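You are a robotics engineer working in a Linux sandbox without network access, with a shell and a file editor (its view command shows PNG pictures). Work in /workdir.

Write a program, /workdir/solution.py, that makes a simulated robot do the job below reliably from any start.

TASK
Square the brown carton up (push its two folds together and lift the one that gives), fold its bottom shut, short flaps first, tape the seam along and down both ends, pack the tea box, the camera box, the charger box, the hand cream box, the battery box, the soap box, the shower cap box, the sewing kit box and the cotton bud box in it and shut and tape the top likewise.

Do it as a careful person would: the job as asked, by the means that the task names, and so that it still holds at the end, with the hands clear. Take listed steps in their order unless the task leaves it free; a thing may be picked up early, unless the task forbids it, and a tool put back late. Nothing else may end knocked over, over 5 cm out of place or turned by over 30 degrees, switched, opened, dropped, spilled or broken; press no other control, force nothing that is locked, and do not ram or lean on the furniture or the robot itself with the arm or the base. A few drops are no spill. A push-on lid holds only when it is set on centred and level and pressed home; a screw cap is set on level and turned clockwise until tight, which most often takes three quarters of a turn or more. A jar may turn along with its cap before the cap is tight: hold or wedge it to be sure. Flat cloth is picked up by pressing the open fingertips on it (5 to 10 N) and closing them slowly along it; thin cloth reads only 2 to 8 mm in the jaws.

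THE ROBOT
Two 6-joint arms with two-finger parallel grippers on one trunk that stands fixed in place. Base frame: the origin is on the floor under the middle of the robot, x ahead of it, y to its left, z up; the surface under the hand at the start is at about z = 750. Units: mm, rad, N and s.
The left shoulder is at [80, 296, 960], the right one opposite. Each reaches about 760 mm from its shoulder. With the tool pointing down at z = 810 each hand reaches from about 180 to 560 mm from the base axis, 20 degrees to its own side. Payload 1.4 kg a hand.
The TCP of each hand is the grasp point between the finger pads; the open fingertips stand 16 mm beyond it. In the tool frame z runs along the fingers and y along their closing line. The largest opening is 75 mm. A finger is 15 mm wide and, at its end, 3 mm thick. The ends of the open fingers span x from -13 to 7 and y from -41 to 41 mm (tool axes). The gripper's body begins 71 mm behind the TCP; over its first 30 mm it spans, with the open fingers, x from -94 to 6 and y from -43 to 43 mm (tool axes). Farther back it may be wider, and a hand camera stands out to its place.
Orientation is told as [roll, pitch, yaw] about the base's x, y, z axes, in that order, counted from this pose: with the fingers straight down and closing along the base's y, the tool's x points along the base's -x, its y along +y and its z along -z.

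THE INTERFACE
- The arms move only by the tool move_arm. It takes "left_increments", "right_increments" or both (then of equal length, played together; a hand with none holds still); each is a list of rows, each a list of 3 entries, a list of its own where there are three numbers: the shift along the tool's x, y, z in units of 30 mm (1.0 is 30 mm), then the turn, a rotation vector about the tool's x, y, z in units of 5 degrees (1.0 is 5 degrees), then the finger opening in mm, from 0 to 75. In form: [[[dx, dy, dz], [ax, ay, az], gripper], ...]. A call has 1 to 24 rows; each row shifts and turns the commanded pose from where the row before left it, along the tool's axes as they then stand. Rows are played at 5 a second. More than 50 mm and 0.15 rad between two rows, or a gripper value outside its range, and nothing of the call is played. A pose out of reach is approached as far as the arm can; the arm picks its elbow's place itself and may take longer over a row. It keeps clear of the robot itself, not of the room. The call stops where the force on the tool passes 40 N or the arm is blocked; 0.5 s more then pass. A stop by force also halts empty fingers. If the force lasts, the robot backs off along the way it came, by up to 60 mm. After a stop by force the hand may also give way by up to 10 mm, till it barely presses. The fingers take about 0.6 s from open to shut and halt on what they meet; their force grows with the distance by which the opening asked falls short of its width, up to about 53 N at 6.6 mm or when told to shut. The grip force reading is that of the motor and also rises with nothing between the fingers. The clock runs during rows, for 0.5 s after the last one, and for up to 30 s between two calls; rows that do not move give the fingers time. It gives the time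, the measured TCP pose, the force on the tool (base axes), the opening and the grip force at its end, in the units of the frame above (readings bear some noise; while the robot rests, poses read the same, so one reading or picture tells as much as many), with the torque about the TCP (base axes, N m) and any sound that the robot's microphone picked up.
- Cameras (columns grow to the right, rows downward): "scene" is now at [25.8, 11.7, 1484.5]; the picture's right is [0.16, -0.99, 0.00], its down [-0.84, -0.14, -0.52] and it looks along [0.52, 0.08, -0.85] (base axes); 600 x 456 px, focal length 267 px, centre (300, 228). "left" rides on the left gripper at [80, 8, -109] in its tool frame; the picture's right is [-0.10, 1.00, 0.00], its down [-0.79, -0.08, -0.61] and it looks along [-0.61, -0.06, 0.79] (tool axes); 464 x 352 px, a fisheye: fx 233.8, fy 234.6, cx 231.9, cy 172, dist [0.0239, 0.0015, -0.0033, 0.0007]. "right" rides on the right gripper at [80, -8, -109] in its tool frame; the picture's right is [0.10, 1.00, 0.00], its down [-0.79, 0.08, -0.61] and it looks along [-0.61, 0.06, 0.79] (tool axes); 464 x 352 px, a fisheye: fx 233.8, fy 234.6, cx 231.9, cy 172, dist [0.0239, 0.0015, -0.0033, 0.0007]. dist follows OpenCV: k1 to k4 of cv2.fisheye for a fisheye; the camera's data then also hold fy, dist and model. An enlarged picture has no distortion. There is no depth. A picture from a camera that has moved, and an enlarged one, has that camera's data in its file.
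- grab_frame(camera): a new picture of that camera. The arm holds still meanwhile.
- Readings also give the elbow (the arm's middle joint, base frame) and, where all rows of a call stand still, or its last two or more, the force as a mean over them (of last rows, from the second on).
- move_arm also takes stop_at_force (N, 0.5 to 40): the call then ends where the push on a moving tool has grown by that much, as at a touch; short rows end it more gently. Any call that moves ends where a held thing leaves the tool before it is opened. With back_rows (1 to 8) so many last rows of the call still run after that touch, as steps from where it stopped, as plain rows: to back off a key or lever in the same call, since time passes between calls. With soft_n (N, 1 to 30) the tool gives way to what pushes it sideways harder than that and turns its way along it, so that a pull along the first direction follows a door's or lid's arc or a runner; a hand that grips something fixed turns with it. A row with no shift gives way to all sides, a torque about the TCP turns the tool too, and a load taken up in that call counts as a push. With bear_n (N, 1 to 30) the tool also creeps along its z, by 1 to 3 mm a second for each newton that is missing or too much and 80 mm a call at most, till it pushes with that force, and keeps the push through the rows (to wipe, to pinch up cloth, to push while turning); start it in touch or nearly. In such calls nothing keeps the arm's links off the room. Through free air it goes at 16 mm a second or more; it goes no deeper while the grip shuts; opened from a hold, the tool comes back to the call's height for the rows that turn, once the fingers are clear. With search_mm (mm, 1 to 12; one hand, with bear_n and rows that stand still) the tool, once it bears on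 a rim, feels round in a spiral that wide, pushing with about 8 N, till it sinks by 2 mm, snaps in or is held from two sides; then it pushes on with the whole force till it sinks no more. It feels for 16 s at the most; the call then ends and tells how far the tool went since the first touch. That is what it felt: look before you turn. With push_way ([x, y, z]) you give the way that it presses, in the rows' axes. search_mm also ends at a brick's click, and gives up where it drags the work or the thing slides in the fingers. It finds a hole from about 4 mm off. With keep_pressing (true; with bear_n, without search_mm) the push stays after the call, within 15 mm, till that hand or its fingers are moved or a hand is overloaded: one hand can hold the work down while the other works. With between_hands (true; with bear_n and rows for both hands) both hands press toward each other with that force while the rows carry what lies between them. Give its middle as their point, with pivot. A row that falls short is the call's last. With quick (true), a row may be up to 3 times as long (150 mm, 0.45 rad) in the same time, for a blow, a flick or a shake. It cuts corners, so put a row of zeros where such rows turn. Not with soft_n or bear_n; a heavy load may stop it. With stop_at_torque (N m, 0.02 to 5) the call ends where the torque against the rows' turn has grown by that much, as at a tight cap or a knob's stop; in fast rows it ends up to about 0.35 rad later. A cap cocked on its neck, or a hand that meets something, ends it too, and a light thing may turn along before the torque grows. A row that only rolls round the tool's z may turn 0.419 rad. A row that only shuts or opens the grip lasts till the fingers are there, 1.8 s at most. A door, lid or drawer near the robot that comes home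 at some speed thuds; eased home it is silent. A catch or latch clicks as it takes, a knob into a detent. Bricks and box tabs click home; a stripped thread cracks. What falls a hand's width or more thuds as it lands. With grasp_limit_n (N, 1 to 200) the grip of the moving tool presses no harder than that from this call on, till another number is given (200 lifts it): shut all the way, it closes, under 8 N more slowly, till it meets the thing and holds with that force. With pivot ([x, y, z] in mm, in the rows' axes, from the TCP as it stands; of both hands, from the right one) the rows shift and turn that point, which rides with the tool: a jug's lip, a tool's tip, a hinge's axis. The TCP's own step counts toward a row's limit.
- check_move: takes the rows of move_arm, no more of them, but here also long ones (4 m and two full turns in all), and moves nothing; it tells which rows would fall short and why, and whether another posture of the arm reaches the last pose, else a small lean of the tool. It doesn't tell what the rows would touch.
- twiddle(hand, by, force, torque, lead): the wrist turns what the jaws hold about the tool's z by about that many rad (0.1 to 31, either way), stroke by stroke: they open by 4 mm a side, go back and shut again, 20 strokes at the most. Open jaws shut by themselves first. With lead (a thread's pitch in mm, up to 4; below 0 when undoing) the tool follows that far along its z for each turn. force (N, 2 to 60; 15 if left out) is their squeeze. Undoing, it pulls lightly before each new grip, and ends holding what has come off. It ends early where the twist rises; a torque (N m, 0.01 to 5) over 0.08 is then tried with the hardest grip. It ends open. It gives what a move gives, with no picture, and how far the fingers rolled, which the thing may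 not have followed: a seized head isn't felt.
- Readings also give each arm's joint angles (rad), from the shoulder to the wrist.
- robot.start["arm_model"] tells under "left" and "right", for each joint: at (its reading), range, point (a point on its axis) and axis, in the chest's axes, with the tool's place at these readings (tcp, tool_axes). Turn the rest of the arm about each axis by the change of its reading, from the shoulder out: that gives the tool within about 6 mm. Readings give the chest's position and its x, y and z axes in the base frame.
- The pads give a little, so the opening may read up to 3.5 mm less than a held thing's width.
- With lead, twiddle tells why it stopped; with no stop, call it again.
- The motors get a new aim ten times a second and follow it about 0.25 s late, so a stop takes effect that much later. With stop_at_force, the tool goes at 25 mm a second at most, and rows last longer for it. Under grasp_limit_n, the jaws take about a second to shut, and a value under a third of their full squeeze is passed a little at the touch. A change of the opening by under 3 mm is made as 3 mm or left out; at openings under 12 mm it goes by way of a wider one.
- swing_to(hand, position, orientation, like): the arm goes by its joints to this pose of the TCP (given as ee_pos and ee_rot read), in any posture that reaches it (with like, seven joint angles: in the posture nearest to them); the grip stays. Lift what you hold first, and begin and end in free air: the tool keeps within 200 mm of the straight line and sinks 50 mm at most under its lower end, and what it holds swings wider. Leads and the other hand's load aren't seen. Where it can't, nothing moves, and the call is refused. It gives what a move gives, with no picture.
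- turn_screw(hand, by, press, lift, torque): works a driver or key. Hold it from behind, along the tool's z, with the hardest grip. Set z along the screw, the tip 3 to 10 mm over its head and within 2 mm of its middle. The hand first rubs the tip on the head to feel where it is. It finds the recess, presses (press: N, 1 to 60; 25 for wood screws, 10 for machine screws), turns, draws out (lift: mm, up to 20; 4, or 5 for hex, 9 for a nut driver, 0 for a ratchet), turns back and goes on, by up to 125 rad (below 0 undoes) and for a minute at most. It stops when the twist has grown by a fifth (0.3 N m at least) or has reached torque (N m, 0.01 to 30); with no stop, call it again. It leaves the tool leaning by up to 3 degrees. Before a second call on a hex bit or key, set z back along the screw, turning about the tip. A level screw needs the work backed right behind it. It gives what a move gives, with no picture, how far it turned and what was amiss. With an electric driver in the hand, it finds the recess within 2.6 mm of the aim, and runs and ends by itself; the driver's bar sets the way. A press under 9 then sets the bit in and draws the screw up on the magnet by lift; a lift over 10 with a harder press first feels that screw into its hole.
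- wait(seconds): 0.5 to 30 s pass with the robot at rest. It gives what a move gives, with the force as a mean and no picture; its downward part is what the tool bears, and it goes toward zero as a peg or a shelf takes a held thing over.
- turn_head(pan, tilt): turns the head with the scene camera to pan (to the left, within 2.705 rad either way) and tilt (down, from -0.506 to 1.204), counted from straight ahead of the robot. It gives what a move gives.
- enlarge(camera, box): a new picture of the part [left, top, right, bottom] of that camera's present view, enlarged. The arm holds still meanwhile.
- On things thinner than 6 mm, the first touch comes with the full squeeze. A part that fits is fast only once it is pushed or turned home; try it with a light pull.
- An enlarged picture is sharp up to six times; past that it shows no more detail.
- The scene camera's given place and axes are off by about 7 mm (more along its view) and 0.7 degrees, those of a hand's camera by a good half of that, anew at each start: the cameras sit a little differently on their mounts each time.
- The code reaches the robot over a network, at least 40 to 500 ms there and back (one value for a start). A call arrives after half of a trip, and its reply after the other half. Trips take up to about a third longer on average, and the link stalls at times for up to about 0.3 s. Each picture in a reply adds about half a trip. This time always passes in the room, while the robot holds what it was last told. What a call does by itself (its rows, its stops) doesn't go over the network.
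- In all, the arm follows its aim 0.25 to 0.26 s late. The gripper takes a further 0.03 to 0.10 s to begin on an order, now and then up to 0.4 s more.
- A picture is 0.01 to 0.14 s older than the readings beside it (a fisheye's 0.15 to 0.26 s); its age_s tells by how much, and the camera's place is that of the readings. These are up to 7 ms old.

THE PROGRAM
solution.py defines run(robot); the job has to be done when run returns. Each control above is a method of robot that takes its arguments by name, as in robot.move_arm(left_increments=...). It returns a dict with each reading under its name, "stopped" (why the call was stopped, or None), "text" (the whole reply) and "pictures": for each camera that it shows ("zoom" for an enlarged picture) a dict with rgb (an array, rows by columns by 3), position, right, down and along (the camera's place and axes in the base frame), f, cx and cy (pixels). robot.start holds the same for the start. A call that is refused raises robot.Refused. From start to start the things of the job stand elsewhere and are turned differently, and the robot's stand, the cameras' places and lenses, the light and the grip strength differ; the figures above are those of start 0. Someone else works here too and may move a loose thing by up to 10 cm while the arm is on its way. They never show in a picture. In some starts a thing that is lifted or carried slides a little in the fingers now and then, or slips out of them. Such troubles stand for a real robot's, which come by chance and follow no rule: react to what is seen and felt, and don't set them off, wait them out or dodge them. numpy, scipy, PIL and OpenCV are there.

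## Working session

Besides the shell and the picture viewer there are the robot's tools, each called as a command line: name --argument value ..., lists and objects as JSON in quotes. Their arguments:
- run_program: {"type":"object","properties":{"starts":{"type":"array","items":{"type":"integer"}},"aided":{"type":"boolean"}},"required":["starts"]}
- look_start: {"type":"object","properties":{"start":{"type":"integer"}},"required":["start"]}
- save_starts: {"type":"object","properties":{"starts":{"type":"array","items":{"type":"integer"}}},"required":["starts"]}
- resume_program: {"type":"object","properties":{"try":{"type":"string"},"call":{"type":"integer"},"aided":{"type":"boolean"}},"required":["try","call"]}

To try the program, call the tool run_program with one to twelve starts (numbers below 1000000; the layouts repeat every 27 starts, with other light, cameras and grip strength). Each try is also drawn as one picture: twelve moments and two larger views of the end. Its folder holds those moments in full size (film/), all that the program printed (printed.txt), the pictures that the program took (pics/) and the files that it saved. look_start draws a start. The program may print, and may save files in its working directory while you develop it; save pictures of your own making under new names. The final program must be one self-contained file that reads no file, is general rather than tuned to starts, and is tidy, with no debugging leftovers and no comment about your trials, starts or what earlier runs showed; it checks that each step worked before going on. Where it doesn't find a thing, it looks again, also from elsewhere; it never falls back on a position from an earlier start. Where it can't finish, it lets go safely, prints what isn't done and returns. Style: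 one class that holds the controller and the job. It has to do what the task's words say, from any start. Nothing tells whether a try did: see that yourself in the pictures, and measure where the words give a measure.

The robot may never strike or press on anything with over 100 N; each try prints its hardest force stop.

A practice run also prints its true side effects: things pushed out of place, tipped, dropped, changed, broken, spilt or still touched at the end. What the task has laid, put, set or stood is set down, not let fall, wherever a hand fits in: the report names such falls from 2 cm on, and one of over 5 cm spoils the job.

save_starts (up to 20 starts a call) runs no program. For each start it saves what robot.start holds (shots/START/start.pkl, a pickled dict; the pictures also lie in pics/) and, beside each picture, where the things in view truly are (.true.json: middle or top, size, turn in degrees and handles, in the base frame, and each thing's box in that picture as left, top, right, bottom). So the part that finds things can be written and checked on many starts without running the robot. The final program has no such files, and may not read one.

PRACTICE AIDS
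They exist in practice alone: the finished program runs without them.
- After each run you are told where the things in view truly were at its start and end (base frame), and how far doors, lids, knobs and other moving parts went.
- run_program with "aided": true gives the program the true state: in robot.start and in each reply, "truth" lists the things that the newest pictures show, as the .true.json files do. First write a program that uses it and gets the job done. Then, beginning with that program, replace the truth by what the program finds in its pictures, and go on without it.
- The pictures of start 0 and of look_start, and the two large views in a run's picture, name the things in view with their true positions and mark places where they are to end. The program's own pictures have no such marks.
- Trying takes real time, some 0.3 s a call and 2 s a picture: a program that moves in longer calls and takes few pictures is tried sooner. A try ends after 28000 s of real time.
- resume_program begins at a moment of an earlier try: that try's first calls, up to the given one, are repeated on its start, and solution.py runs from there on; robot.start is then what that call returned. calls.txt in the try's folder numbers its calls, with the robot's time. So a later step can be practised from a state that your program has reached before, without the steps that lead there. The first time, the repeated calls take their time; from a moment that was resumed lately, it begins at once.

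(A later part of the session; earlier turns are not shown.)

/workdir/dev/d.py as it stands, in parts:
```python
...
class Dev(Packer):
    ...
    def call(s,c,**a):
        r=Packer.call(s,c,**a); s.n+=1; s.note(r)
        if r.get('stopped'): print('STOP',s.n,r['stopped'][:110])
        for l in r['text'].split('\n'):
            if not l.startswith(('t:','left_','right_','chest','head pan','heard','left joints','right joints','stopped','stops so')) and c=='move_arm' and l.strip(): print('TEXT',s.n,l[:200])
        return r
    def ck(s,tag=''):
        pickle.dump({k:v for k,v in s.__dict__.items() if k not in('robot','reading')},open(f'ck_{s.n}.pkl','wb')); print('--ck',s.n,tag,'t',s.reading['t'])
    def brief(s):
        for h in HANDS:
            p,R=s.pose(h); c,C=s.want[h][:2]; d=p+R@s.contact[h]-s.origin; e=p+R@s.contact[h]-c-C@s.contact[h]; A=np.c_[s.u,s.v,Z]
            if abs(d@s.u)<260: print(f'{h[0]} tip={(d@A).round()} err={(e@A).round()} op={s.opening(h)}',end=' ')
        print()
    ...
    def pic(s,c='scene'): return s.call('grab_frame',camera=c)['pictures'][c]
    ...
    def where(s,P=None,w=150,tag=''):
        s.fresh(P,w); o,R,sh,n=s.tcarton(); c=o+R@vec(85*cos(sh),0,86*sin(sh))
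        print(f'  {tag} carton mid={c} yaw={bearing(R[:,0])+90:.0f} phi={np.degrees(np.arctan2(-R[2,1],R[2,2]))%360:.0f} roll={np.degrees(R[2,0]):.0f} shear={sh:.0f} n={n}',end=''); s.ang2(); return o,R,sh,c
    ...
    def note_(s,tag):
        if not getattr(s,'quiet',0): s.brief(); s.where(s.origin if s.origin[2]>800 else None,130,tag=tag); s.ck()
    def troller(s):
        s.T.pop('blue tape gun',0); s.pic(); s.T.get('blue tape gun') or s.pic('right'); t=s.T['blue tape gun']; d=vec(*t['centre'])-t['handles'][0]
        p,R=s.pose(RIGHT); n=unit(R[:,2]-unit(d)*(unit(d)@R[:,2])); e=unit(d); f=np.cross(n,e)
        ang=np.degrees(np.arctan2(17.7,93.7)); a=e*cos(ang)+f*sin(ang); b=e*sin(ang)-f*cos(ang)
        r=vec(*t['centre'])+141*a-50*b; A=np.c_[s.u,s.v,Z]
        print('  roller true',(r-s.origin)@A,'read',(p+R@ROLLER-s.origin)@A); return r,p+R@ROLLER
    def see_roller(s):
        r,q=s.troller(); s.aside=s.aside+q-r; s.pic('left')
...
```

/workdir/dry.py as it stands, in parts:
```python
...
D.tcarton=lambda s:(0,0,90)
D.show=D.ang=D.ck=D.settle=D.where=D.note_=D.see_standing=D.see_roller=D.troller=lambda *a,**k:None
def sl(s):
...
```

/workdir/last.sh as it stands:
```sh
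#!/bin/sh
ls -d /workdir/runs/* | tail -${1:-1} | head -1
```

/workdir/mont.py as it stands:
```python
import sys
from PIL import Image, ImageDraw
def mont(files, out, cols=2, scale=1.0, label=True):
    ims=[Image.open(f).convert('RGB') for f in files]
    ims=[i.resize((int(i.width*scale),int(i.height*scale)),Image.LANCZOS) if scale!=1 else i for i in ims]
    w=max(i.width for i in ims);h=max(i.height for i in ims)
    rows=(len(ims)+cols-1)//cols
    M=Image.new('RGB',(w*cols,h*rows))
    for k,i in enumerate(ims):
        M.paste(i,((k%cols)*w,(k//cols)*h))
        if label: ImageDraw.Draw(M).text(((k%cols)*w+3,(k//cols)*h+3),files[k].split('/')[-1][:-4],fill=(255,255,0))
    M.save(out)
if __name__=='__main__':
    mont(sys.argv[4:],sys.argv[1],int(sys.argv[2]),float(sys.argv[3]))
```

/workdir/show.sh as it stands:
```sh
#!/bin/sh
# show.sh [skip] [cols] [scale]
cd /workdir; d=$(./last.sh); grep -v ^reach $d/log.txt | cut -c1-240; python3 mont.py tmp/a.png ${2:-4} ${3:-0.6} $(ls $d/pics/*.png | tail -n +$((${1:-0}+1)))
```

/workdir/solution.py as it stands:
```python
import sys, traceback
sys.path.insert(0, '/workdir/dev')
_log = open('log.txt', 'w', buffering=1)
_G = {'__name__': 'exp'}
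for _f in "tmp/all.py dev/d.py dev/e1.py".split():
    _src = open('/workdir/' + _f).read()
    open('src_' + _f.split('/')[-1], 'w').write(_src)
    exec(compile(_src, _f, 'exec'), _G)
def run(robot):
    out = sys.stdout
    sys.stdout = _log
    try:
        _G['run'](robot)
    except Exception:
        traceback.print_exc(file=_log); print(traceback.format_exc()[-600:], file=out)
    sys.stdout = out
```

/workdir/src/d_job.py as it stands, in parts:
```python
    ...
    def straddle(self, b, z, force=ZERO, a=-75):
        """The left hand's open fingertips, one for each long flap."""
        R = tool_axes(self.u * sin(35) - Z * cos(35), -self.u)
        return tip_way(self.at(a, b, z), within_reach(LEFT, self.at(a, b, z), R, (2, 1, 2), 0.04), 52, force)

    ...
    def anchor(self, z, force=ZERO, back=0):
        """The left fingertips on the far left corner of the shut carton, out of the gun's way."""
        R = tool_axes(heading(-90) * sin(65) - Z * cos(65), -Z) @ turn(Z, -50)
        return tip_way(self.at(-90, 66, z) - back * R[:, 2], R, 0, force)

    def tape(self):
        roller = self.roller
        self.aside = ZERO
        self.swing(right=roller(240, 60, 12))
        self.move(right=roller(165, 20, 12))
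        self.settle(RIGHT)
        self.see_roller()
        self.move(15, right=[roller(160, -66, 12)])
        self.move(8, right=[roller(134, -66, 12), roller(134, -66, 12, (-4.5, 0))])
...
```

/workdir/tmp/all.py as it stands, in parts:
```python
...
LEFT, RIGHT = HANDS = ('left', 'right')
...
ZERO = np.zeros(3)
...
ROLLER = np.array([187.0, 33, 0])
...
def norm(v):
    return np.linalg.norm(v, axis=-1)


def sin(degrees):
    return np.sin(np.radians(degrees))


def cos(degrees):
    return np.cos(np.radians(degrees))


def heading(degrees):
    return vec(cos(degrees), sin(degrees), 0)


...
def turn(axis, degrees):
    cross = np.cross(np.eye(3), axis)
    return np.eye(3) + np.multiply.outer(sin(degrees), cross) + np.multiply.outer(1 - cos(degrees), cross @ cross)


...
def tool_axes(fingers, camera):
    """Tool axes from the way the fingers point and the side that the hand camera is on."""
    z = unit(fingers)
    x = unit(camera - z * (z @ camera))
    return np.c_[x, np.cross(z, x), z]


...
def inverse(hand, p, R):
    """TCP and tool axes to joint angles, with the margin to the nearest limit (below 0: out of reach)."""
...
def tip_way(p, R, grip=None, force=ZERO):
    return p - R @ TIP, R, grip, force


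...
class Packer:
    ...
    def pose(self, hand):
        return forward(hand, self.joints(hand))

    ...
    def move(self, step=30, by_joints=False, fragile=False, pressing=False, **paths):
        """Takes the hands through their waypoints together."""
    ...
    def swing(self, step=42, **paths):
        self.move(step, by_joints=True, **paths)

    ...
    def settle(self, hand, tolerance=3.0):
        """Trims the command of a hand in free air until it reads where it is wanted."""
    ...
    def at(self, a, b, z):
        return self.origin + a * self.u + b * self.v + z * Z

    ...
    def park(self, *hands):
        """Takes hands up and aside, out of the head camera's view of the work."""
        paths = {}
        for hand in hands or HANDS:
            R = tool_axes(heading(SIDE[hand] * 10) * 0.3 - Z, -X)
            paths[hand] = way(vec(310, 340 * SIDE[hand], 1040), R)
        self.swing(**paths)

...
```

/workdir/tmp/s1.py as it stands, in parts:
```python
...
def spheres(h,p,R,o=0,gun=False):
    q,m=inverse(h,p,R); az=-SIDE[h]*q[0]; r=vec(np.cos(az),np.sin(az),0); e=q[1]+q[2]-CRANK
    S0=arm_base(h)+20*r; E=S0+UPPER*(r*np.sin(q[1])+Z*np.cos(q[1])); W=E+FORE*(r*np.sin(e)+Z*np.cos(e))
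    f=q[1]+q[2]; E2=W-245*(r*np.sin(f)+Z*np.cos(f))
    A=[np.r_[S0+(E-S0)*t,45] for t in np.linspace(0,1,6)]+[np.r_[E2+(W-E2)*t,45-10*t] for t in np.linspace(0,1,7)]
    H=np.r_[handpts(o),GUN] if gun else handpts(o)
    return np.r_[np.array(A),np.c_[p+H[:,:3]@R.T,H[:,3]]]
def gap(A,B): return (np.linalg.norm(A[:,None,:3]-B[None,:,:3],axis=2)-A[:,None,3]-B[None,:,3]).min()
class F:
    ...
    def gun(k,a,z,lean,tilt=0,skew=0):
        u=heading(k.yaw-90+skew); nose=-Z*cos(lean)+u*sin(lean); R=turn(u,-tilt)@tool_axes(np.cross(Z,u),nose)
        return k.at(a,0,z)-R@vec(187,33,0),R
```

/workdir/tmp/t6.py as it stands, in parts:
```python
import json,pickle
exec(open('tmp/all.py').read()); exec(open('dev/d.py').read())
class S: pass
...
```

resume_program --try "runs/075_start1" --call 96 --aided true

```text
start 1: the program ran to its end; ended at 227 s after 36 calls; force stops 0; side effects: post carton is still touched; post gun is still touched; picture: runs/077_start1/film.png
truly, at the start (base frame, mm): brown carton middle [470.0, -60.0, 752.0], turned -90.0 degrees; tea box middle [409.0, 318.0, 773.0], turned -147.0 degrees; brown carton inside top [425.0, -60.0, 838.0], turned -90.0 degrees; camera box middle [517.0, 304.0, 772.0], turned 94.0 degrees; charger box middle [616.0, 211.0, 767.0], turned -134.0 degrees; hand cream box middle [540.0, 130.0, 768.0], turned -87.0 degrees; battery box middle [711.0, -104.0, 764.0], turned -3.0 degrees; soap box middle [449.0, 214.0, 762.0], turned 11.0 degrees; shower cap box middle [713.0, 95.0, 762.0], turned -14.0 degrees; sewing kit box middle [340.0, 221.0, 760.0], turned 140.0 degrees; cotton bud box middle [660.0, -239.0, 761.0], turned 65.0 degrees; blue tape gun middle [488.0, -461.0, 779.0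], turned 2.0 degrees; brown carton back bottom flap middle [376.0, -230.0, 762.0], turned to 0.0 degrees (shut 90.0, open 0.0); brown carton left bottom flap middle [380.0, -25.0, 759.0], turned to 0.0 degrees (shut 90.0, open 0.0); brown carton left wall middle [470.0, -25.0, 759.0], turned to 2.0 degrees (shut 90.0, open 0.0); brown carton front bottom flap middle [376.0, -60.0, 752.0], turned to 0.0 degrees (shut 90.0, open 0.0)
truly, at the end (base frame, mm): brown carton middle [165.0, 64.0, 846.0], turned -90.0 degrees; tea box middle [409.0, 318.0, 773.0], turned -147.0 degrees; brown carton inside top [232.0, 64.0, 917.0], turned -90.0 degrees; camera box middle [517.0, 304.0, 772.0], turned 94.0 degrees; battery box middle [711.0, -104.0, 764.0], turned -3.0 degrees; soap box middle [449.0, 214.0, 762.0], turned 11.0 degrees; shower cap box middle [713.0, 95.0, 762.0], turned -14.0 degrees; cotton bud box middle [660.0, -239.0, 761.0], turned 65.0 degrees; blue tape gun middle [369.0, 62.0, 1136.0], turned -60.0 degrees; brown carton back wall middle [329.0, 64.0, 905.0], turned to 90.1 degrees (shut 90.0, open 0.0); brown carton back bottom flap middle [271.0, 64.0, 966.0], turned to 51.6 degrees (shut 90.0, open 0.0); brown carton right wall middle [247.0, -58.0, 876.0], turned to 89.9 degrees (shut 90.0, open 0.0); brown carton right bottom flap middle [231.0, -15.0, 921.0], turned to 87.4 degrees (shut 90.0, open 0.0); brown carton left top flap middle [278.0, 186.0, 791.0], turned to 0.2 degrees (shut 90.0, open 0.0); brown carton left bottom flap middle [231.0, 143.0, 921.0], turned to 87.4 degrees (shut 90.0, open 0.0); brown carton left wall middle [247.0, 186.0, 875.0], turned to 89.9 degrees (shut 90.0, open 0.0)
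truly, parts that move: brown carton back bottom flap turns from 90 (shut) to 0 (open) degrees: 0 at the start, 0 to 90.3 on the way, 51.6 at the end; brown carton left bottom flap turns from 90 (shut) to 0 (open) degrees: 0 at the start, 0 to 90 on the way, 87.4 at the end; brown carton left wall turns from 90 (shut) to 0 (open) degrees: 2 at the start, 2 to 89.9 on the way, 89.9 at the end; brown carton front bottom flap turns from 90 (shut) to 0 (open) degrees: 0 at the start, 0 to 90.3 on the way, 52 at the end; brown carton back wall turns from 90 (shut) to 0 (open) degrees: 91.9 at the start, 90.1 to 92.3 on the way, 90.1 at the end; brown carton right bottom flap turns from 90 (shut) to 0 (open) degrees: 88.9 at the start, 87.4 to 88.9 on the way, 87.4 at the end; brown carton back top flap turns from 90 (shut) to 0 (open) degrees: -0.5 at the start, -0.5 to 1.3 on the way, 1.1 at the end; brown carton right top flap turns from 90 (shut) to 0 (open) degrees: -0.6 at the start, -0.6 to -0.6 on the way, -0.6 at the end
```

```bash
cd /workdir; ./show.sh 2 4 0.6
```

```text
   carton mid=[ 474.4 -108.3  886. ] yaw=29 phi=90 roll=-0 shear=88 n=7 {'Bb': 90, 'fb': 90, 'lb': 90} []
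 r p=[ 434.4 -571.3  981. ] err=[1.3 2.2 1.1] [ 0.1 -0.5 -0.4] F=[2.2, -2.1, -4.2] op=21.8
--ck 102  t 180.9
  roller true [152.3  -8.7   9.9] read [164.9  -1.6  17.7]
l tip=[-75.   3.   2.] err=[-2. -1. -6.] op=52.9 r tip=[143.  11. -56.] err=[-3.  4.  3.] op=21.8 
  on wall carton mid=[ 475.3 -108.2  886. ] yaw=29 phi=90 roll=-0 shear=88 n=6 {'Bb': 90, 'fb': 90, 'lb': 90} []
--ck 112  t 194.0
l tip=[-75.   3.   2.] err=[-2. -1. -6.] op=52.9 r tip=[143. -25. -15.] err=[ 11. -32. -42.] op=21.8 
  edge carton mid=[ 475.3 -108.1  886. ] yaw=29 phi=90 roll=-0 shear=88 n=6 {'Bb': 90, 'fb': 90, 'lb': 90} ['rip']
--ck 114  t 197.3
l tip=[-83.   1.   2.] err=[-10.  -3.  -5.] op=52.9 r tip=[116. -46. -19.] err=[ 73. -53. -46.] op=22.7 
  top carton mid=[ 463.4 -103.8  886. ] yaw=24 phi=90 roll=-0 shear=89 n=6 {'Bb': 90, 'fb': 90, 'lb': 90} []
--ck 116  t 200.5
l tip=[-112.   72.  -66.] err=[-22.   6. -73.] op=0.0 r tip=[ 25. -40. -31.] err=[-17. -47. -58.] op=21.8 
  anchored carton mid=[389.7 -18.9 886.2] yaw=19 phi=90 roll=-0 shear=88 n=6 {'Bb': 53, 'lb': 89} ['snap']
--ck 121  t 208.0
l tip=[-124.   72.  -73.] err=[-34.   6. -80.] op=0.0 r tip=[-42. -36.  11.] err=[ 60. -43. -16.] op=21.8 
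  far edge carton mid=[333.6  33.  883.9] yaw=5 phi=88 roll=-0 shear=90 n=6 {'Bb': 52, 'fb': 52, 'lb': 87} []
--ck 124  t 216.4
l tip=[-124.   72.  -73.] err=[-34.   6. -80.] op=0.0 r tip=[-41. -37.  12.] err=[ 81. -45.   9.] op=21.8 
  round carton mid=[333.5  33.  883.9] yaw=5 phi=88 roll=-0 shear=90 n=6 {'Bb': 52, 'fb': 52, 'lb': 87} []
--ck 126  t 218.3
l tip=[-124.   72.  -73.] err=[-34.   6. -80.] op=0.0 r tip=[-39. -19.   7.] err=[ 82. -27.  66.] op=21.8 
  down carton mid=[334.1  32.1 883.9] yaw=5 phi=88 roll=-0 shear=90 n=6 {'Bb': 52, 'fb': 52} []
--ck 128  t 220.7
l tip=[-123.   72.  -73.] err=[-33.   6. -80.] op=0.0 r tip=[-74.  14. -22.] err=[60.  7. 46.] op=21.8 
  cut carton mid=[287.1  47.1 884.2] yaw=-10 phi=80 roll=-2 shear=90 n=6 {'Bb': 52, 'lb': 87} []
--ck 130  t 223.1
TEXT 131 the left forearm leant on something, up to 6 N
l tip=[-120.   70.  -73.] err=[-30.   4. -80.] op=0.0 r tip=[-160.    4.   72.] err=[ 2. -3.  5.] op=21.8 
  off carton mid=[246.4  63.9 874.9] yaw=-0 phi=70 roll=0 shear=90 n=6 {'Bb': 52} []
--ck 132  t 226.4
```

View /workdir/tmp/a.png

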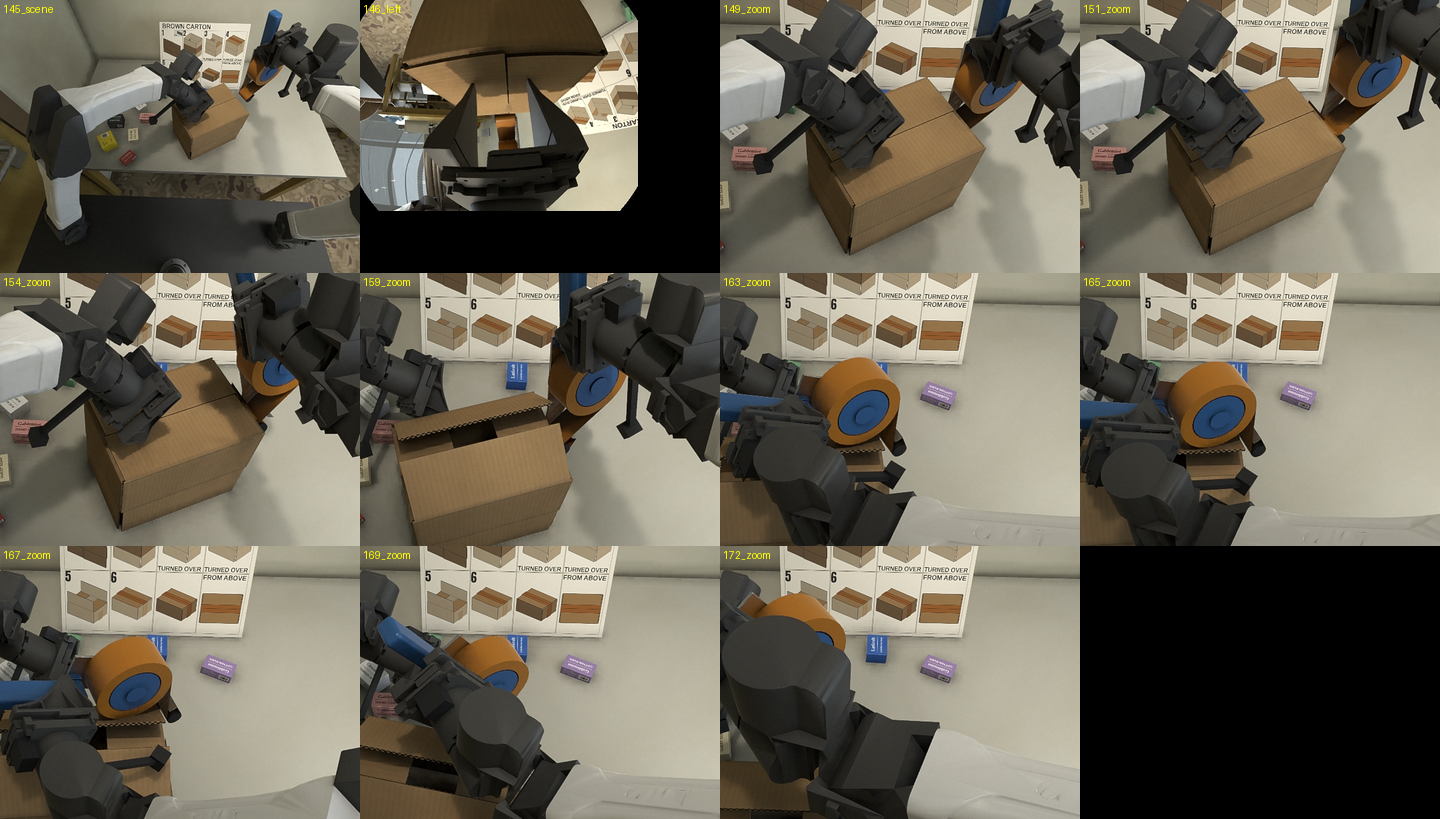

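```bash
cd /workdir; python3 - <<'E'
s=open('src/d_job.py').read()
a=s.index("    def tape(self):")
s=s[:a]+'''    def touch(self, normal, distance):
        """Corrects the roller's place by the face that it is pressed on."""
        p, R = self.pose(RIGHT)
        self.aside = self.aside + normal * ((p + R @ ROLLER - self.aside - self.origin) @ normal - distance)

    def tape(self):
        roller = self.roller
        self.aside = ZERO
        self.swing(right=roller(240, 60, 12))
        self.move(right=roller(165, 20, 12))
        self.settle(RIGHT)
        self.see_roller()
        self.move(15, right=[roller(160, -66, 12)])
        self.move(8, right=[roller(134, -66, 12), roller(134, -66, 12, (-4.5, 0))])
        self.note_('on wall')
        self.tape2()

    def tape2(self):
        roller = self.roller
        self.touch(self.u, 134)
        self.move(8, right=[roller(134, -6, 12, (-4.5, 0.5)), roller(134, 14, 12), roller(130, 32, 12),
                            roller(112, 30, 12), roller(112, 19, 12), roller(112, 19, 12, (0, -7))])
        self.touch(Z, 19)
        self.note_('edge')
        self.troller()
        self.move(8, right=roller(30, 19, 12, (-0.5, -7)))
        self.note_('top')
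        self.move(left=[self.straddle(0, 7), self.straddle(0, 50), self.straddle(30, 70, a=-200)])
        self.swing(left=self.anchor(50, back=40))
        self.move(left=self.anchor(25))
        self.move(12, left=[self.anchor(7), self.anchor(7, -14 * Z)])
        self.note_('anchored')
        self.move(8, right=[roller(-50, 19, 30, (-0.5, -7), 4), roller(-110, 19, 52, (-0.5, -7), 8)])
        self.note_('far edge')
        self.troller()
        self.move(8, right=[roller(-118, 19, 52, skew=8), roller(-144, 18, 52, skew=8), roller(-144, -8, 52, skew=8),
                            roller(-134, -8, 52, skew=8), roller(-134, -8, 52, (4.5, 0), 8)])
        self.touch(-self.u, 134)
        self.note_('round')
        self.move(8, right=roller(-134, -66, 52, (4.5, -0.5), 8))
        self.note_('down')
        self.troller()
        self.move(8, right=[roller(-138, -68, 40, (2, 0), 8), roller(-146, -76, 30, (1, 0), 8)])
        self.note_('cut')
        self.move(15, right=[roller(-175, -76, 35, skew=8), roller(-175, 60, 35, skew=8)])
        self.note_('off')
'''
open('src/d_job.py','w').write(s)
s=open('dev/d.py').read()
s=s.replace("s.pic('right'); t=s.T['blue tape gun']; d=","s.pic('right')\n        if 'blue tape gun' not in s.T: return\n        t=s.T['blue tape gun']; d=")
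s=s.replace("if not getattr(s,'quiet',0): s.brief(); s.where(s.origin if s.origin[2]>800 else None,130,tag=tag); s.ck()","""if getattr(s,'quiet',0): return
        s.brief(); o=s.where(s.origin if s.origin[2]>800 else None,130,tag=tag); s.ck()
        if getattr(s,'guard',0) and norm((o[3]-s.origin)[:2])>s.guard: raise RuntimeError('carton moved')""")
open('dev/d.py','w').write(s)
E
sed -i "s/D.see_roller=D.troller=/D.see_roller=D.touch=D.troller=/" dry.py
cat > dev/e1.py <<'E'
def run(robot):
    s=Dev(robot,resume=(77,112)); s.guard=25
    s.tape2()
E
python3 dry.py
```

```text
dry ok
```

resume_program --try "runs/077_start1" --call 112 --aided true

```text
start 1: the program ran to its end; ended at 230 s after 24 calls; force stops 0; side effects: post carton back bottom is still touched; post gun is still touched; picture: runs/078_start1/film.png
truly, at the start (base frame, mm): brown carton middle [470.0, -60.0, 752.0], turned -90.0 degrees; tea box middle [409.0, 318.0, 773.0], turned -147.0 degrees; brown carton inside top [425.0, -60.0, 838.0], turned -90.0 degrees; camera box middle [517.0, 304.0, 772.0], turned 94.0 degrees; charger box middle [616.0, 211.0, 767.0], turned -134.0 degrees; hand cream box middle [540.0, 130.0, 768.0], turned -87.0 degrees; battery box middle [711.0, -104.0, 764.0], turned -3.0 degrees; soap box middle [449.0, 214.0, 762.0], turned 11.0 degrees; shower cap box middle [713.0, 95.0, 762.0], turned -14.0 degrees; sewing kit box middle [340.0, 221.0, 760.0], turned 140.0 degrees; cotton bud box middle [660.0, -239.0, 761.0], turned 65.0 degrees; blue tape gun middle [488.0, -461.0, 779.0], turned 2.0 degrees; brown carton back bottom flap middle [376.0, -230.0, 762.0], turned to 0.0 degrees (shut 90.0, open 0.0); brown carton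 left bottom flap middle [380.0, -25.0, 759.0], turned to 0.0 degrees (shut 90.0, open 0.0); brown carton left wall middle [470.0, -25.0, 759.0], turned to 2.0 degrees (shut 90.0, open 0.0); brown carton front bottom flap middle [376.0, -60.0, 752.0], turned to 0.0 degrees (shut 90.0, open 0.0)
truly, at the end (base frame, mm): brown carton middle [399.0, -148.0, 886.0], turned -61.0 degrees; tea box middle [409.0, 318.0, 773.0], turned -147.0 degrees; brown carton inside top [475.0, -106.0, 931.0], turned -61.0 degrees; camera box middle [517.0, 304.0, 772.0], turned 94.0 degrees; battery box middle [711.0, -104.0, 764.0], turned -3.0 degrees; soap box middle [449.0, 214.0, 762.0], turned 11.0 degrees; shower cap box middle [713.0, 95.0, 762.0], turned -14.0 degrees; sewing kit box middle [340.0, 221.0, 760.0], turned 140.0 degrees; blue tape gun middle [368.0, 74.0, 1134.0], turned -52.0 degrees; brown carton left bottom flap middle [437.0, -40.0, 933.0], turned to 90.0 degrees (shut 90.0, open 0.0); brown carton left wall middle [417.0, -1.0, 886.0], turned to 88.1 degrees (shut 90.0, open 0.0); brown carton back bottom flap middle [515.0, -89.0, 937.0], turned to 90.3 degrees (shut 90.0, open 0.0); brown carton back wall middle [553.0, -68.0, 886.0], turned to 91.9 degrees (shut 90.0, open 0.0); brown carton front bottom flap middle [437.0, -127.0, 937.0], turned to 90.2 degrees (shut 90.0, open 0.0); brown carton left top flap middle [417.0, -1.0, 797.0], turned to 0.0 degrees (shut 90.0, open 0.0); brown carton right bottom flap middle [516.0, -176.0, 933.0], turned to 90.0 degrees (shut 90.0, open 0.0)
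truly, parts that move: brown carton back bottom flap turns from 90 (shut) to 0 (open) degrees: 0 at the start, 0 to 90.3 on the way, 90.3 at the end; brown carton left bottom flap turns from 90 (shut) to 0 (open) degrees: 0 at the start, 0 to 90 on the way, 90 at the end; brown carton left wall turns from 90 (shut) to 0 (open) degrees: 2 at the start, 2 to 88.1 on the way, 88.1 at the end; brown carton front bottom flap turns from 90 (shut) to 0 (open) degrees: 0 at the start, 0 to 90.3 on the way, 90.2 at the end; brown carton back wall turns from 90 (shut) to 0 (open) degrees: 91.9 at the start, 91.9 to 91.9 on the way, 91.9 at the end; brown carton right bottom flap turns from 90 (shut) to 0 (open) degrees: 90 at the start, 90 to 90 on the way, 90 at the end; brown carton left top flap turns from 90 (shut) to 0 (open) degrees: 0 at the start, 0 to 0 on the way, 0 at the end
```

```bash
cd /workdir; ./show.sh 1 4 0.6
```

```text
l tip=[-75.   3.   2.] err=[-2. -1. -6.] op=52.9 r tip=[119.   1.  23.] err=[-3. -6. -4.] op=21.8 
  edge carton mid=[ 475.3 -108.1  886. ] yaw=29 phi=90 roll=-0 shear=88 n=6 {'Bb': 90, 'fb': 90, 'lb': 90} ['rip, rip']
--ck 115  t 199.6
  roller true [106.3   2.3  19.1] read [119.    0.7  23.2]
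l tip=[-75.   3.   2.] err=[-2. -1. -6.] op=52.9 r tip=[40.  4. 24.] err=[-0. -3.  1.] op=21.8 
  top carton mid=[ 475.3 -108.1  886. ] yaw=29 phi=90 roll=-0 shear=88 n=6 {'Bb': 90, 'fb': 90, 'lb': 90} ['rip, rip']
--ck 118  t 202.6
l tip=[-91.  67.   2.] err=[-1.  1. -5.] op=0.0 r tip=[39.  4. 24.] err=[-1. -3.  1.] op=21.8 
  anchored carton mid=[ 475.2 -108.1  886.1] yaw=29 phi=90 roll=-0 shear=88 n=6 {'Bb': 90, 'lb': 90} []
--ck 123  t 210.1
l tip=[-91.  67.   2.] err=[-1.  1. -5.] op=0.0 r tip=[-97.   7.  29.] err=[ 3. -0.  5.] op=21.8 
  far edge carton mid=[ 475.2 -108.1  886.1] yaw=29 phi=90 roll=-0 shear=88 n=6 {'Bb': 90, 'lb': 90} ['rip, rip, rip', 'rip, rip']
--ck 126  t 218.2
  roller true [-96.5   3.5  18.8] read [-97.3   6.7  28.6]
l tip=[-91.  67.   3.] err=[-1.  1. -4.] op=0.0 r tip=[-132.    9.    0.] err=[-8.  1.  4.] op=21.8 
  round carton mid=[ 475.2 -108.2  886. ] yaw=29 phi=90 roll=-0 shear=88 n=7 {'Bb': 90, 'fb': 90, 'lb': 90} ['rip']
--ck 129  t 221.8
l tip=[-91.  67.   3.] err=[-1.  1. -4.] op=0.0 r tip=[-133.    8.  -59.] err=[-1.  1.  3.] op=21.8 
  down carton mid=[ 475.2 -108.1  886.1] yaw=29 phi=90 roll=-0 shear=88 n=6 {'Bb': 90, 'lb': 90} ['rip']
--ck 131  t 224.2
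  roller true [-139.5    6.5  -71.4] read [-133.     7.9  -58.9]
l tip=[-91.  67.   3.] err=[-1.  1. -4.] op=0.0 r tip=[-157.   17.  -56.] err=[-14.  10.  16.] op=21.8 
  cut carton mid=[ 475.3 -108.3  886.1] yaw=29 phi=90 roll=-0 shear=88 n=6 {'Bb': 90, 'lb': 90} []
--ck 134  t 226.6
TEXT 135 the left forearm leant on something, up to 6 N
l tip=[-91.  67.   3.] err=[-1.  1. -4.] op=0.0 r tip=[-172.    6.   69.] err=[ 0. -1.  5.] op=21.8 
  off carton mid=[ 475.3 -108.3  886.1] yaw=29 phi=90 roll=-0 shear=88 n=6 {'Bb': 90, 'lb': 90} ['snap']
--ck 136  t 230.0
```

View /workdir/tmp/a.png

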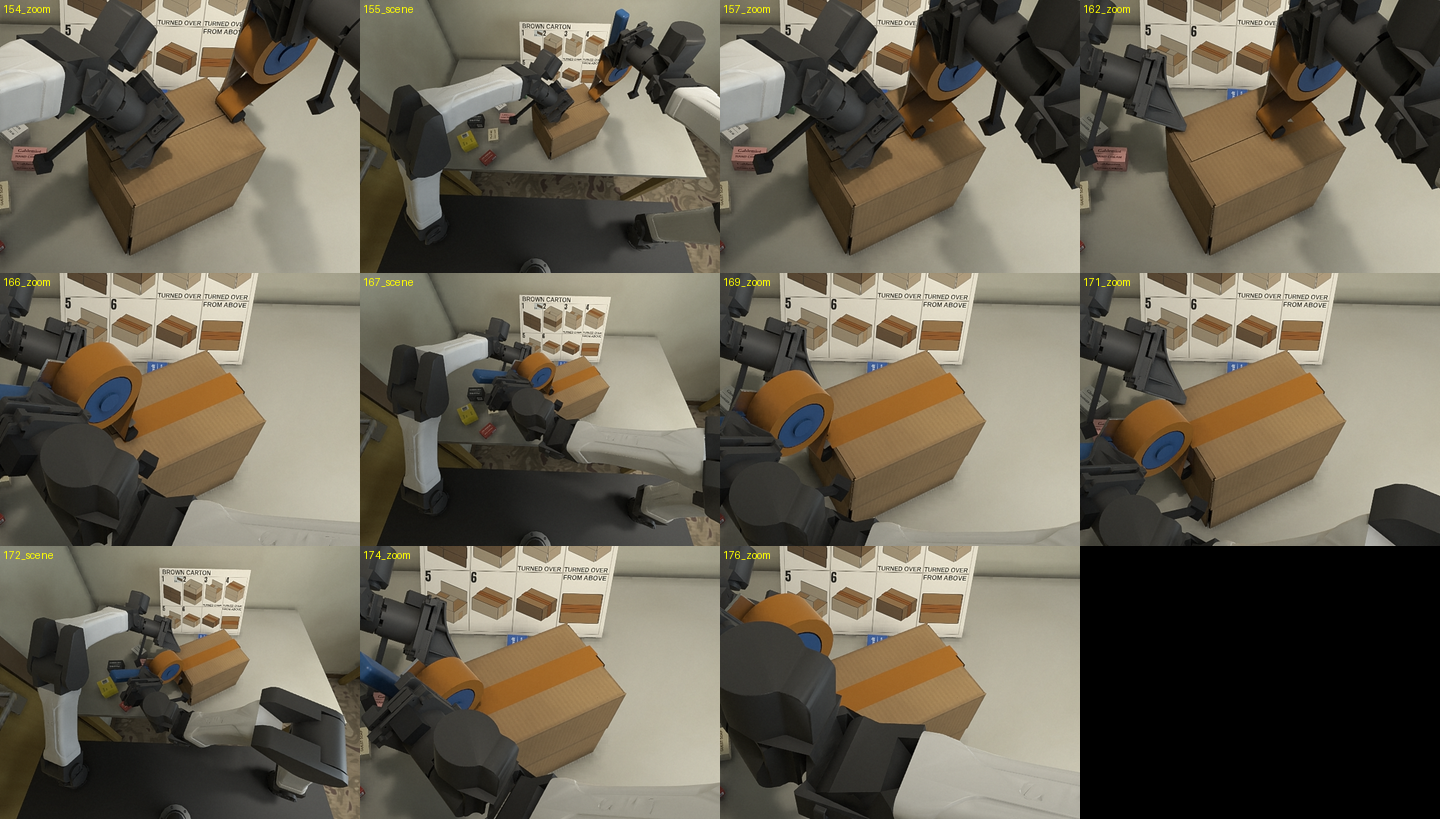

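```bash
cd /workdir
cat > dev/e1.py <<'E'
def run(robot):
    s=Dev(robot,resume=(78,131)); s.guard=25; roller=s.roller; self=s
    for a,z,l,f in((-134,-72,44,4.5),(-136,-74,38,5),(-139,-76,32,5),(-139,-90,32,3),(-150,-105,32,0),(-165,-120,32,0),(-185,-125,32,0)):
        self.move(8, right=roller(a,z,l,(f,0),8)); s.brief(); print(a,z,l,f,s.sounds); s.sounds=[]
    s.move(left=[s.anchor(7),s.anchor(40,back=30)]); s.park(LEFT)
    s.move(right=[roller(-190,60,35,skew=8)]); s.swing(right=roller(200,80,12)); s.note_('off')
    s.call('turn_head',pan=0.0,tilt=1.05); s.cam=None; s.zo(s.at(-100,0,-30),60)
    s.swing(left=tip_way(s.at(-260,0,20),tool_axes(s.u-.5*Z,-Z),75)); s.pic('left'); s.ck()
E
python3 dry.py
```

```text
l tip=[-120.   66.  -84.] err=[-30.  -0. -91.] op=75.0 r tip=[-88.   5. -37.] err=[44. -2. 31.] op=75.0 
-134 -72 44 4.5 []
l tip=[-120.   66.  -84.] err=[-30.  -0. -91.] op=75.0 r tip=[-83.   6. -39.] err=[50. -1. 31.] op=75.0 
-136 -74 38 5 []
l tip=[-120.   66.  -84.] err=[-30.  -0. -91.] op=75.0 r tip=[-85.  10. -40.] err=[51.  3. 31.] op=75.0 
-139 -76 32 5 []
l tip=[-120.   66.  -84.] err=[-30.  -0. -91.] op=75.0 r tip=[-110.   20.  -59.] err=[27. 12. 26.] op=75.0 
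-139 -90 32 3 []
l tip=[-120.   66.  -84.] err=[-30.  -0. -91.] op=75.0 r tip=[-159.   28.  -70.] err=[-12.  21.  31.] op=75.0 
-150 -105 32 0 []
l tip=[-120.   66.  -84.] err=[-30.  -0. -91.] op=75.0 r tip=[-178.   32.  -79.] err=[-16.  25.  37.] op=75.0 
-165 -120 32 0 []
l tip=[-120.   66.  -84.] err=[-30.  -0. -91.] op=75.0 r tip=[-199.   31.  -86.] err=[-17.  24.  35.] op=75.0 
-185 -125 32 0 []
dry ok
```

resume_program --try "runs/078_start1" --call 131 --aided true

```text
start 1: the program ran to its end; ended at 247 s after 17 calls; force stops 0; side effects: post gun is still touched; picture: runs/079_start1/film.png
truly, at the start (base frame, mm): brown carton middle [470.0, -60.0, 752.0], turned -90.0 degrees; tea box middle [409.0, 318.0, 773.0], turned -147.0 degrees; brown carton inside top [425.0, -60.0, 838.0], turned -90.0 degrees; camera box middle [517.0, 304.0, 772.0], turned 94.0 degrees; charger box middle [616.0, 211.0, 767.0], turned -134.0 degrees; hand cream box middle [540.0, 130.0, 768.0], turned -87.0 degrees; battery box middle [711.0, -104.0, 764.0], turned -3.0 degrees; soap box middle [449.0, 214.0, 762.0], turned 11.0 degrees; shower cap box middle [713.0, 95.0, 762.0], turned -14.0 degrees; sewing kit box middle [340.0, 221.0, 760.0], turned 140.0 degrees; cotton bud box middle [660.0, -239.0, 761.0], turned 65.0 degrees; blue tape gun middle [488.0, -461.0, 779.0], turned 2.0 degrees; brown carton back bottom flap middle [376.0, -230.0, 762.0], turned to 0.0 degrees (shut 90.0, open 0.0); brown carton left bottom flap middle [380.0, -25.0, 759.0], turned to 0.0 degrees (shut 90.0, open 0.0); brown carton left wall middle [470.0, -25.0, 759.0], turned to 2.0 degrees (shut 90.0, open 0.0); brown carton front bottom flap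 middle [376.0, -60.0, 752.0], turned to 0.0 degrees (shut 90.0, open 0.0)
truly, at the end (base frame, mm): brown carton middle [430.0, -162.0, 886.0], turned -51.0 degrees; tea box middle [409.0, 318.0, 773.0], turned -147.0 degrees; brown carton inside top [497.0, -107.0, 931.0], turned -51.0 degrees; charger box middle [616.0, 211.0, 767.0], turned -134.0 degrees; hand cream box middle [542.0, 161.0, 768.0], turned -91.0 degrees; battery box middle [711.0, -104.0, 764.0], turned -3.0 degrees; soap box middle [449.0, 214.0, 762.0], turned 11.0 degrees; shower cap box middle [713.0, 95.0, 762.0], turned -14.0 degrees; sewing kit box middle [340.0, 221.0, 760.0], turned 140.0 degrees; blue tape gun middle [585.0, -299.0, 1160.0], turned -51.0 degrees; brown carton left wall middle [423.0, -14.0, 886.0], turned to 88.1 degrees (shut 90.0, open 0.0); brown carton left bottom flap middle [449.0, -49.0, 933.0], turned to 90.0 degrees (shut 90.0, open 0.0); brown carton left top flap middle [423.0, -14.0, 797.0], turned to 0.0 degrees (shut 90.0, open 0.0); brown carton back bottom flap middle [535.0, -84.0, 937.0], turned to 90.3 degrees (shut 90.0, open 0.0); brown carton front bottom flap middle [463.0, -134.0, 937.0], turned to 90.2 degrees (shut 90.0, open 0.0); brown carton back wall middle [568.0, -57.0, 886.0], turned to 91.9 degrees (shut 90.0, open 0.0)
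truly, parts that move: brown carton back bottom flap turns from 90 (shut) to 0 (open) degrees: 0 at the start, 0 to 90.3 on the way, 90.3 at the end; brown carton left bottom flap turns from 90 (shut) to 0 (open) degrees: 0 at the start, 0 to 90 on the way, 90 at the end; brown carton left wall turns from 90 (shut) to 0 (open) degrees: 2 at the start, 2 to 88.1 on the way, 88.1 at the end; brown carton front bottom flap turns from 90 (shut) to 0 (open) degrees: 0 at the start, 0 to 90.3 on the way, 90.2 at the end; brown carton right bottom flap turns from 90 (shut) to 0 (open) degrees: 90 at the start, 90 to 90 on the way, 90 at the end; brown carton back wall turns from 90 (shut) to 0 (open) degrees: 91.9 at the start, 91.9 to 91.9 on the way, 91.9 at the end; brown carton left top flap turns from 90 (shut) to 0 (open) degrees: 0 at the start, 0 to 0 on the way, 0 at the end; brown carton right wall turns from 90 (shut) to 0 (open) degrees: 88.1 at the start, 88.1 to 88.1 on the way, 88.1 at the end
```

```bash
cd /workdir; ./show.sh 1 4 0.75
```

```text
l tip=[-87.  70.   2.] err=[ 3.  4. -5.] op=0.0 r tip=[-116.    3.  -62.] err=[16. -4.  5.] op=21.8 
-134 -72 44 4.5 []
l tip=[-87.  70.   2.] err=[ 3.  4. -5.] op=0.0 r tip=[-121.    7.  -58.] err=[13. -0. 12.] op=21.8 
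-136 -74 38 5 []
l tip=[-87.  70.   2.] err=[ 3.  4. -5.] op=0.0 r tip=[-128.   12.  -54.] err=[ 8.  5. 18.] op=21.8 
-139 -76 32 5 []
l tip=[-87.  70.   2.] err=[ 3.  4. -5.] op=0.0 r tip=[-141.   17.  -66.] err=[-4. 10. 20.] op=21.8 
-139 -90 32 3 []
l tip=[-87.  70.   2.] err=[ 3.  4. -5.] op=0.0 r tip=[-159.   13.  -94.] err=[-12.   6.   7.] op=21.8 
-150 -105 32 0 []
l tip=[-87.  70.   2.] err=[ 3.  4. -5.] op=0.0 r tip=[-167.    7. -115.] err=[-4. -0.  1.] op=21.8 
-165 -120 32 0 ['heard: snap']
l tip=[-87.  70.   2.] err=[ 3.  4. -5.] op=0.0 r tip=[-189.    8. -120.] err=[-6.  1.  1.] op=21.8 
-185 -125 32 0 []
r tip=[202.   5.  87.] err=[-1. -2.  3.] op=21.8 
  off carton mid=[ 498.2 -109.8  886.1] yaw=39 phi=90 roll=-0 shear=88 n=8 {'Bb': 90, 'fb': 90, 'lb': 90, 'rb': 90} []
--ck 143  t 241.9
    {'Bbf': 90, 'Bw': 92, 'fbf': 90, 'lbf': 90, 'rbf': 90, 'rw': 88} [[430.0, -162.0, 886.0], -51.0, 90] []
--ck 148  t 246.4
```

View /workdir/tmp/a.png

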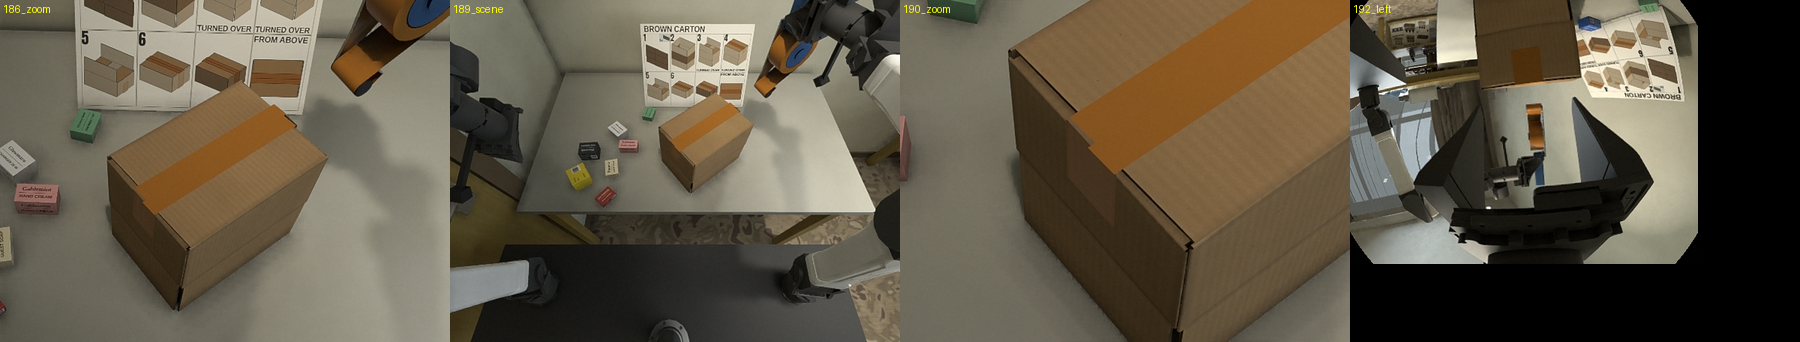

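```bash
cd /workdir
cat > tmp/g2.py <<'E'
exec(open('tmp/s1.py').read())
for z in(932,851):
 for x,y,yaw in((400,-110,28),(475,-108,29)):
    k=F((x,y,z),yaw)
    W=[k.gun(a,zz,l,0,sk) for a,zz,l,sk in((30,19,12,0),(-50,19,30,4),(-120,20,52,8),(-135,-10,52,8),(-135,-62,52,8))]
    print(z,x,y,[round(float(inverse(RIGHT,*w)[1]),2) for w in W])
    SR=[spheres(RIGHT,*w,22,True) for w in W]
    for a,b in((-90,66),(-60,62),(-30,60),(0,60)):
      res=[]
      for l in(45,55,65,72):
        for az in(-115,-100,-90,-75):
          for ro in(-90,-70,-50,-30,0):
            t=heading(az)*sin(l)-Z*cos(l); R=tool_axes(t,-Z)@turn(Z,ro); p=k.at(a,b,7)-17*t; m=inverse(LEFT,p,R)[1]
            if m<.1: continue
            S=spheres(LEFT,p,R); lo=S[14:][(S[14:,2]-S[14:,3])<k.c[2]+2]
            if len(lo) and (np.abs((lo[:,:3]-k.c)@k.v)-lo[:,3]<90).any(): continue
            res.append((round(min(gap(S[:13],r) for r in SR)),round(min(gap(S[13:],r) for r in SR)),l,az,ro,round(float(m),2)))
      res.sort(key=lambda r:-min(r[:2])-.1*r[0]); print('   ',a,b,res[:3],[r for r in res if r[2:5]==(65,-90,-50)])
E
python3 tmp/g2.py
```

```text
932 400 -110 [0.72, 0.74, 0.76, 0.73, 0.52]
    -90 66 [(39, 37, 72, -100, 0, 0.32), (37, 41, 55, -90, -50, 0.68), (42, 36, 72, -90, -70, 0.41)] []
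    -60 62 [(31, 35, 72, -100, 0, 0.35), (30, 32, 65, -100, 0, 0.47), (28, 31, 55, -90, -30, 0.72)] []
    -30 60 [(17, 31, 72, -100, 0, 0.38), (16, 15, 45, -75, -30, 0.85), (15, 14, 65, -90, 0, 0.62)] []
    0 60 [(12, 12, 65, -90, 0, 0.64), (12, 19, 72, -90, 0, 0.56), (13, 5, 55, -75, -30, 0.96)] []
932 475 -108 [0.91, 0.87, 0.88, 0.76, 0.54]
    -90 66 [(23, 39, 72, -90, -70, 0.37), (21, 22, 65, -90, -90, 0.47), (20, 33, 65, -90, -70, 0.48)] []
    -60 62 [(8, 25, 72, -90, -70, 0.4), (4, 8, 65, -90, -90, 0.5), (4, 19, 65, -90, -70, 0.51)] []
    -30 60 [(-7, 15, 72, -90, -70, 0.43), (-9, 15, 65, -90, 0, 0.56), (-9, 25, 72, -90, 0, 0.47)] []
    0 60 [(-18, 8, 72, -90, -70, 0.33), (-19, 20, 72, -90, 0, 0.5), (-22, -13, 55, -75, -90, 0.45)] []
851 400 -110 [0.43, 0.49, 0.51, 0.4, 0.18]
    -90 66 [(55, 41, 55, -90, -50, 0.68), (45, 42, 65, -100, -30, 0.44), (45, 42, 72, -100, -30, 0.32)] []
    -60 62 [(43, 35, 72, -100, 0, 0.35), (40, 34, 55, -90, -50, 0.71), (43, 32, 65, -100, 0, 0.47)] []
    -30 60 [(29, 30, 55, -90, -30, 0.74), (28, 31, 72, -100, 0, 0.38), (41, 24, 72, -90, 0, 0.53)] []
    0 60 [(25, 19, 72, -90, 0, 0.56), (27, 12, 65, -90, 0, 0.64), (12, 29, 72, -100, 0, 0.41)] []
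851 475 -108 [0.66, 0.64, 0.53, 0.42, 0.22]
    -90 66 [(40, 39, 72, -90, -70, 0.37), (39, 42, 55, -90, -50, 0.65), (42, 38, 72, -100, 0, 0.3)] []
    -60 62 [(27, 27, 72, -90, 0, 0.44), (26, 32, 55, -90, -30, 0.59), (33, 25, 65, -90, 0, 0.54)] []
    -30 60 [(21, 25, 72, -90, 0, 0.47), (21, 16, 45, -75, -30, 0.52), (28, 15, 55, -75, -30, 0.84)] []
    0 60 [(10, 20, 72, -90, 0, 0.5), (14, 8, 55, -75, -30, 0.61), (6, 13, 65, -90, 0, 0.59)] []
```

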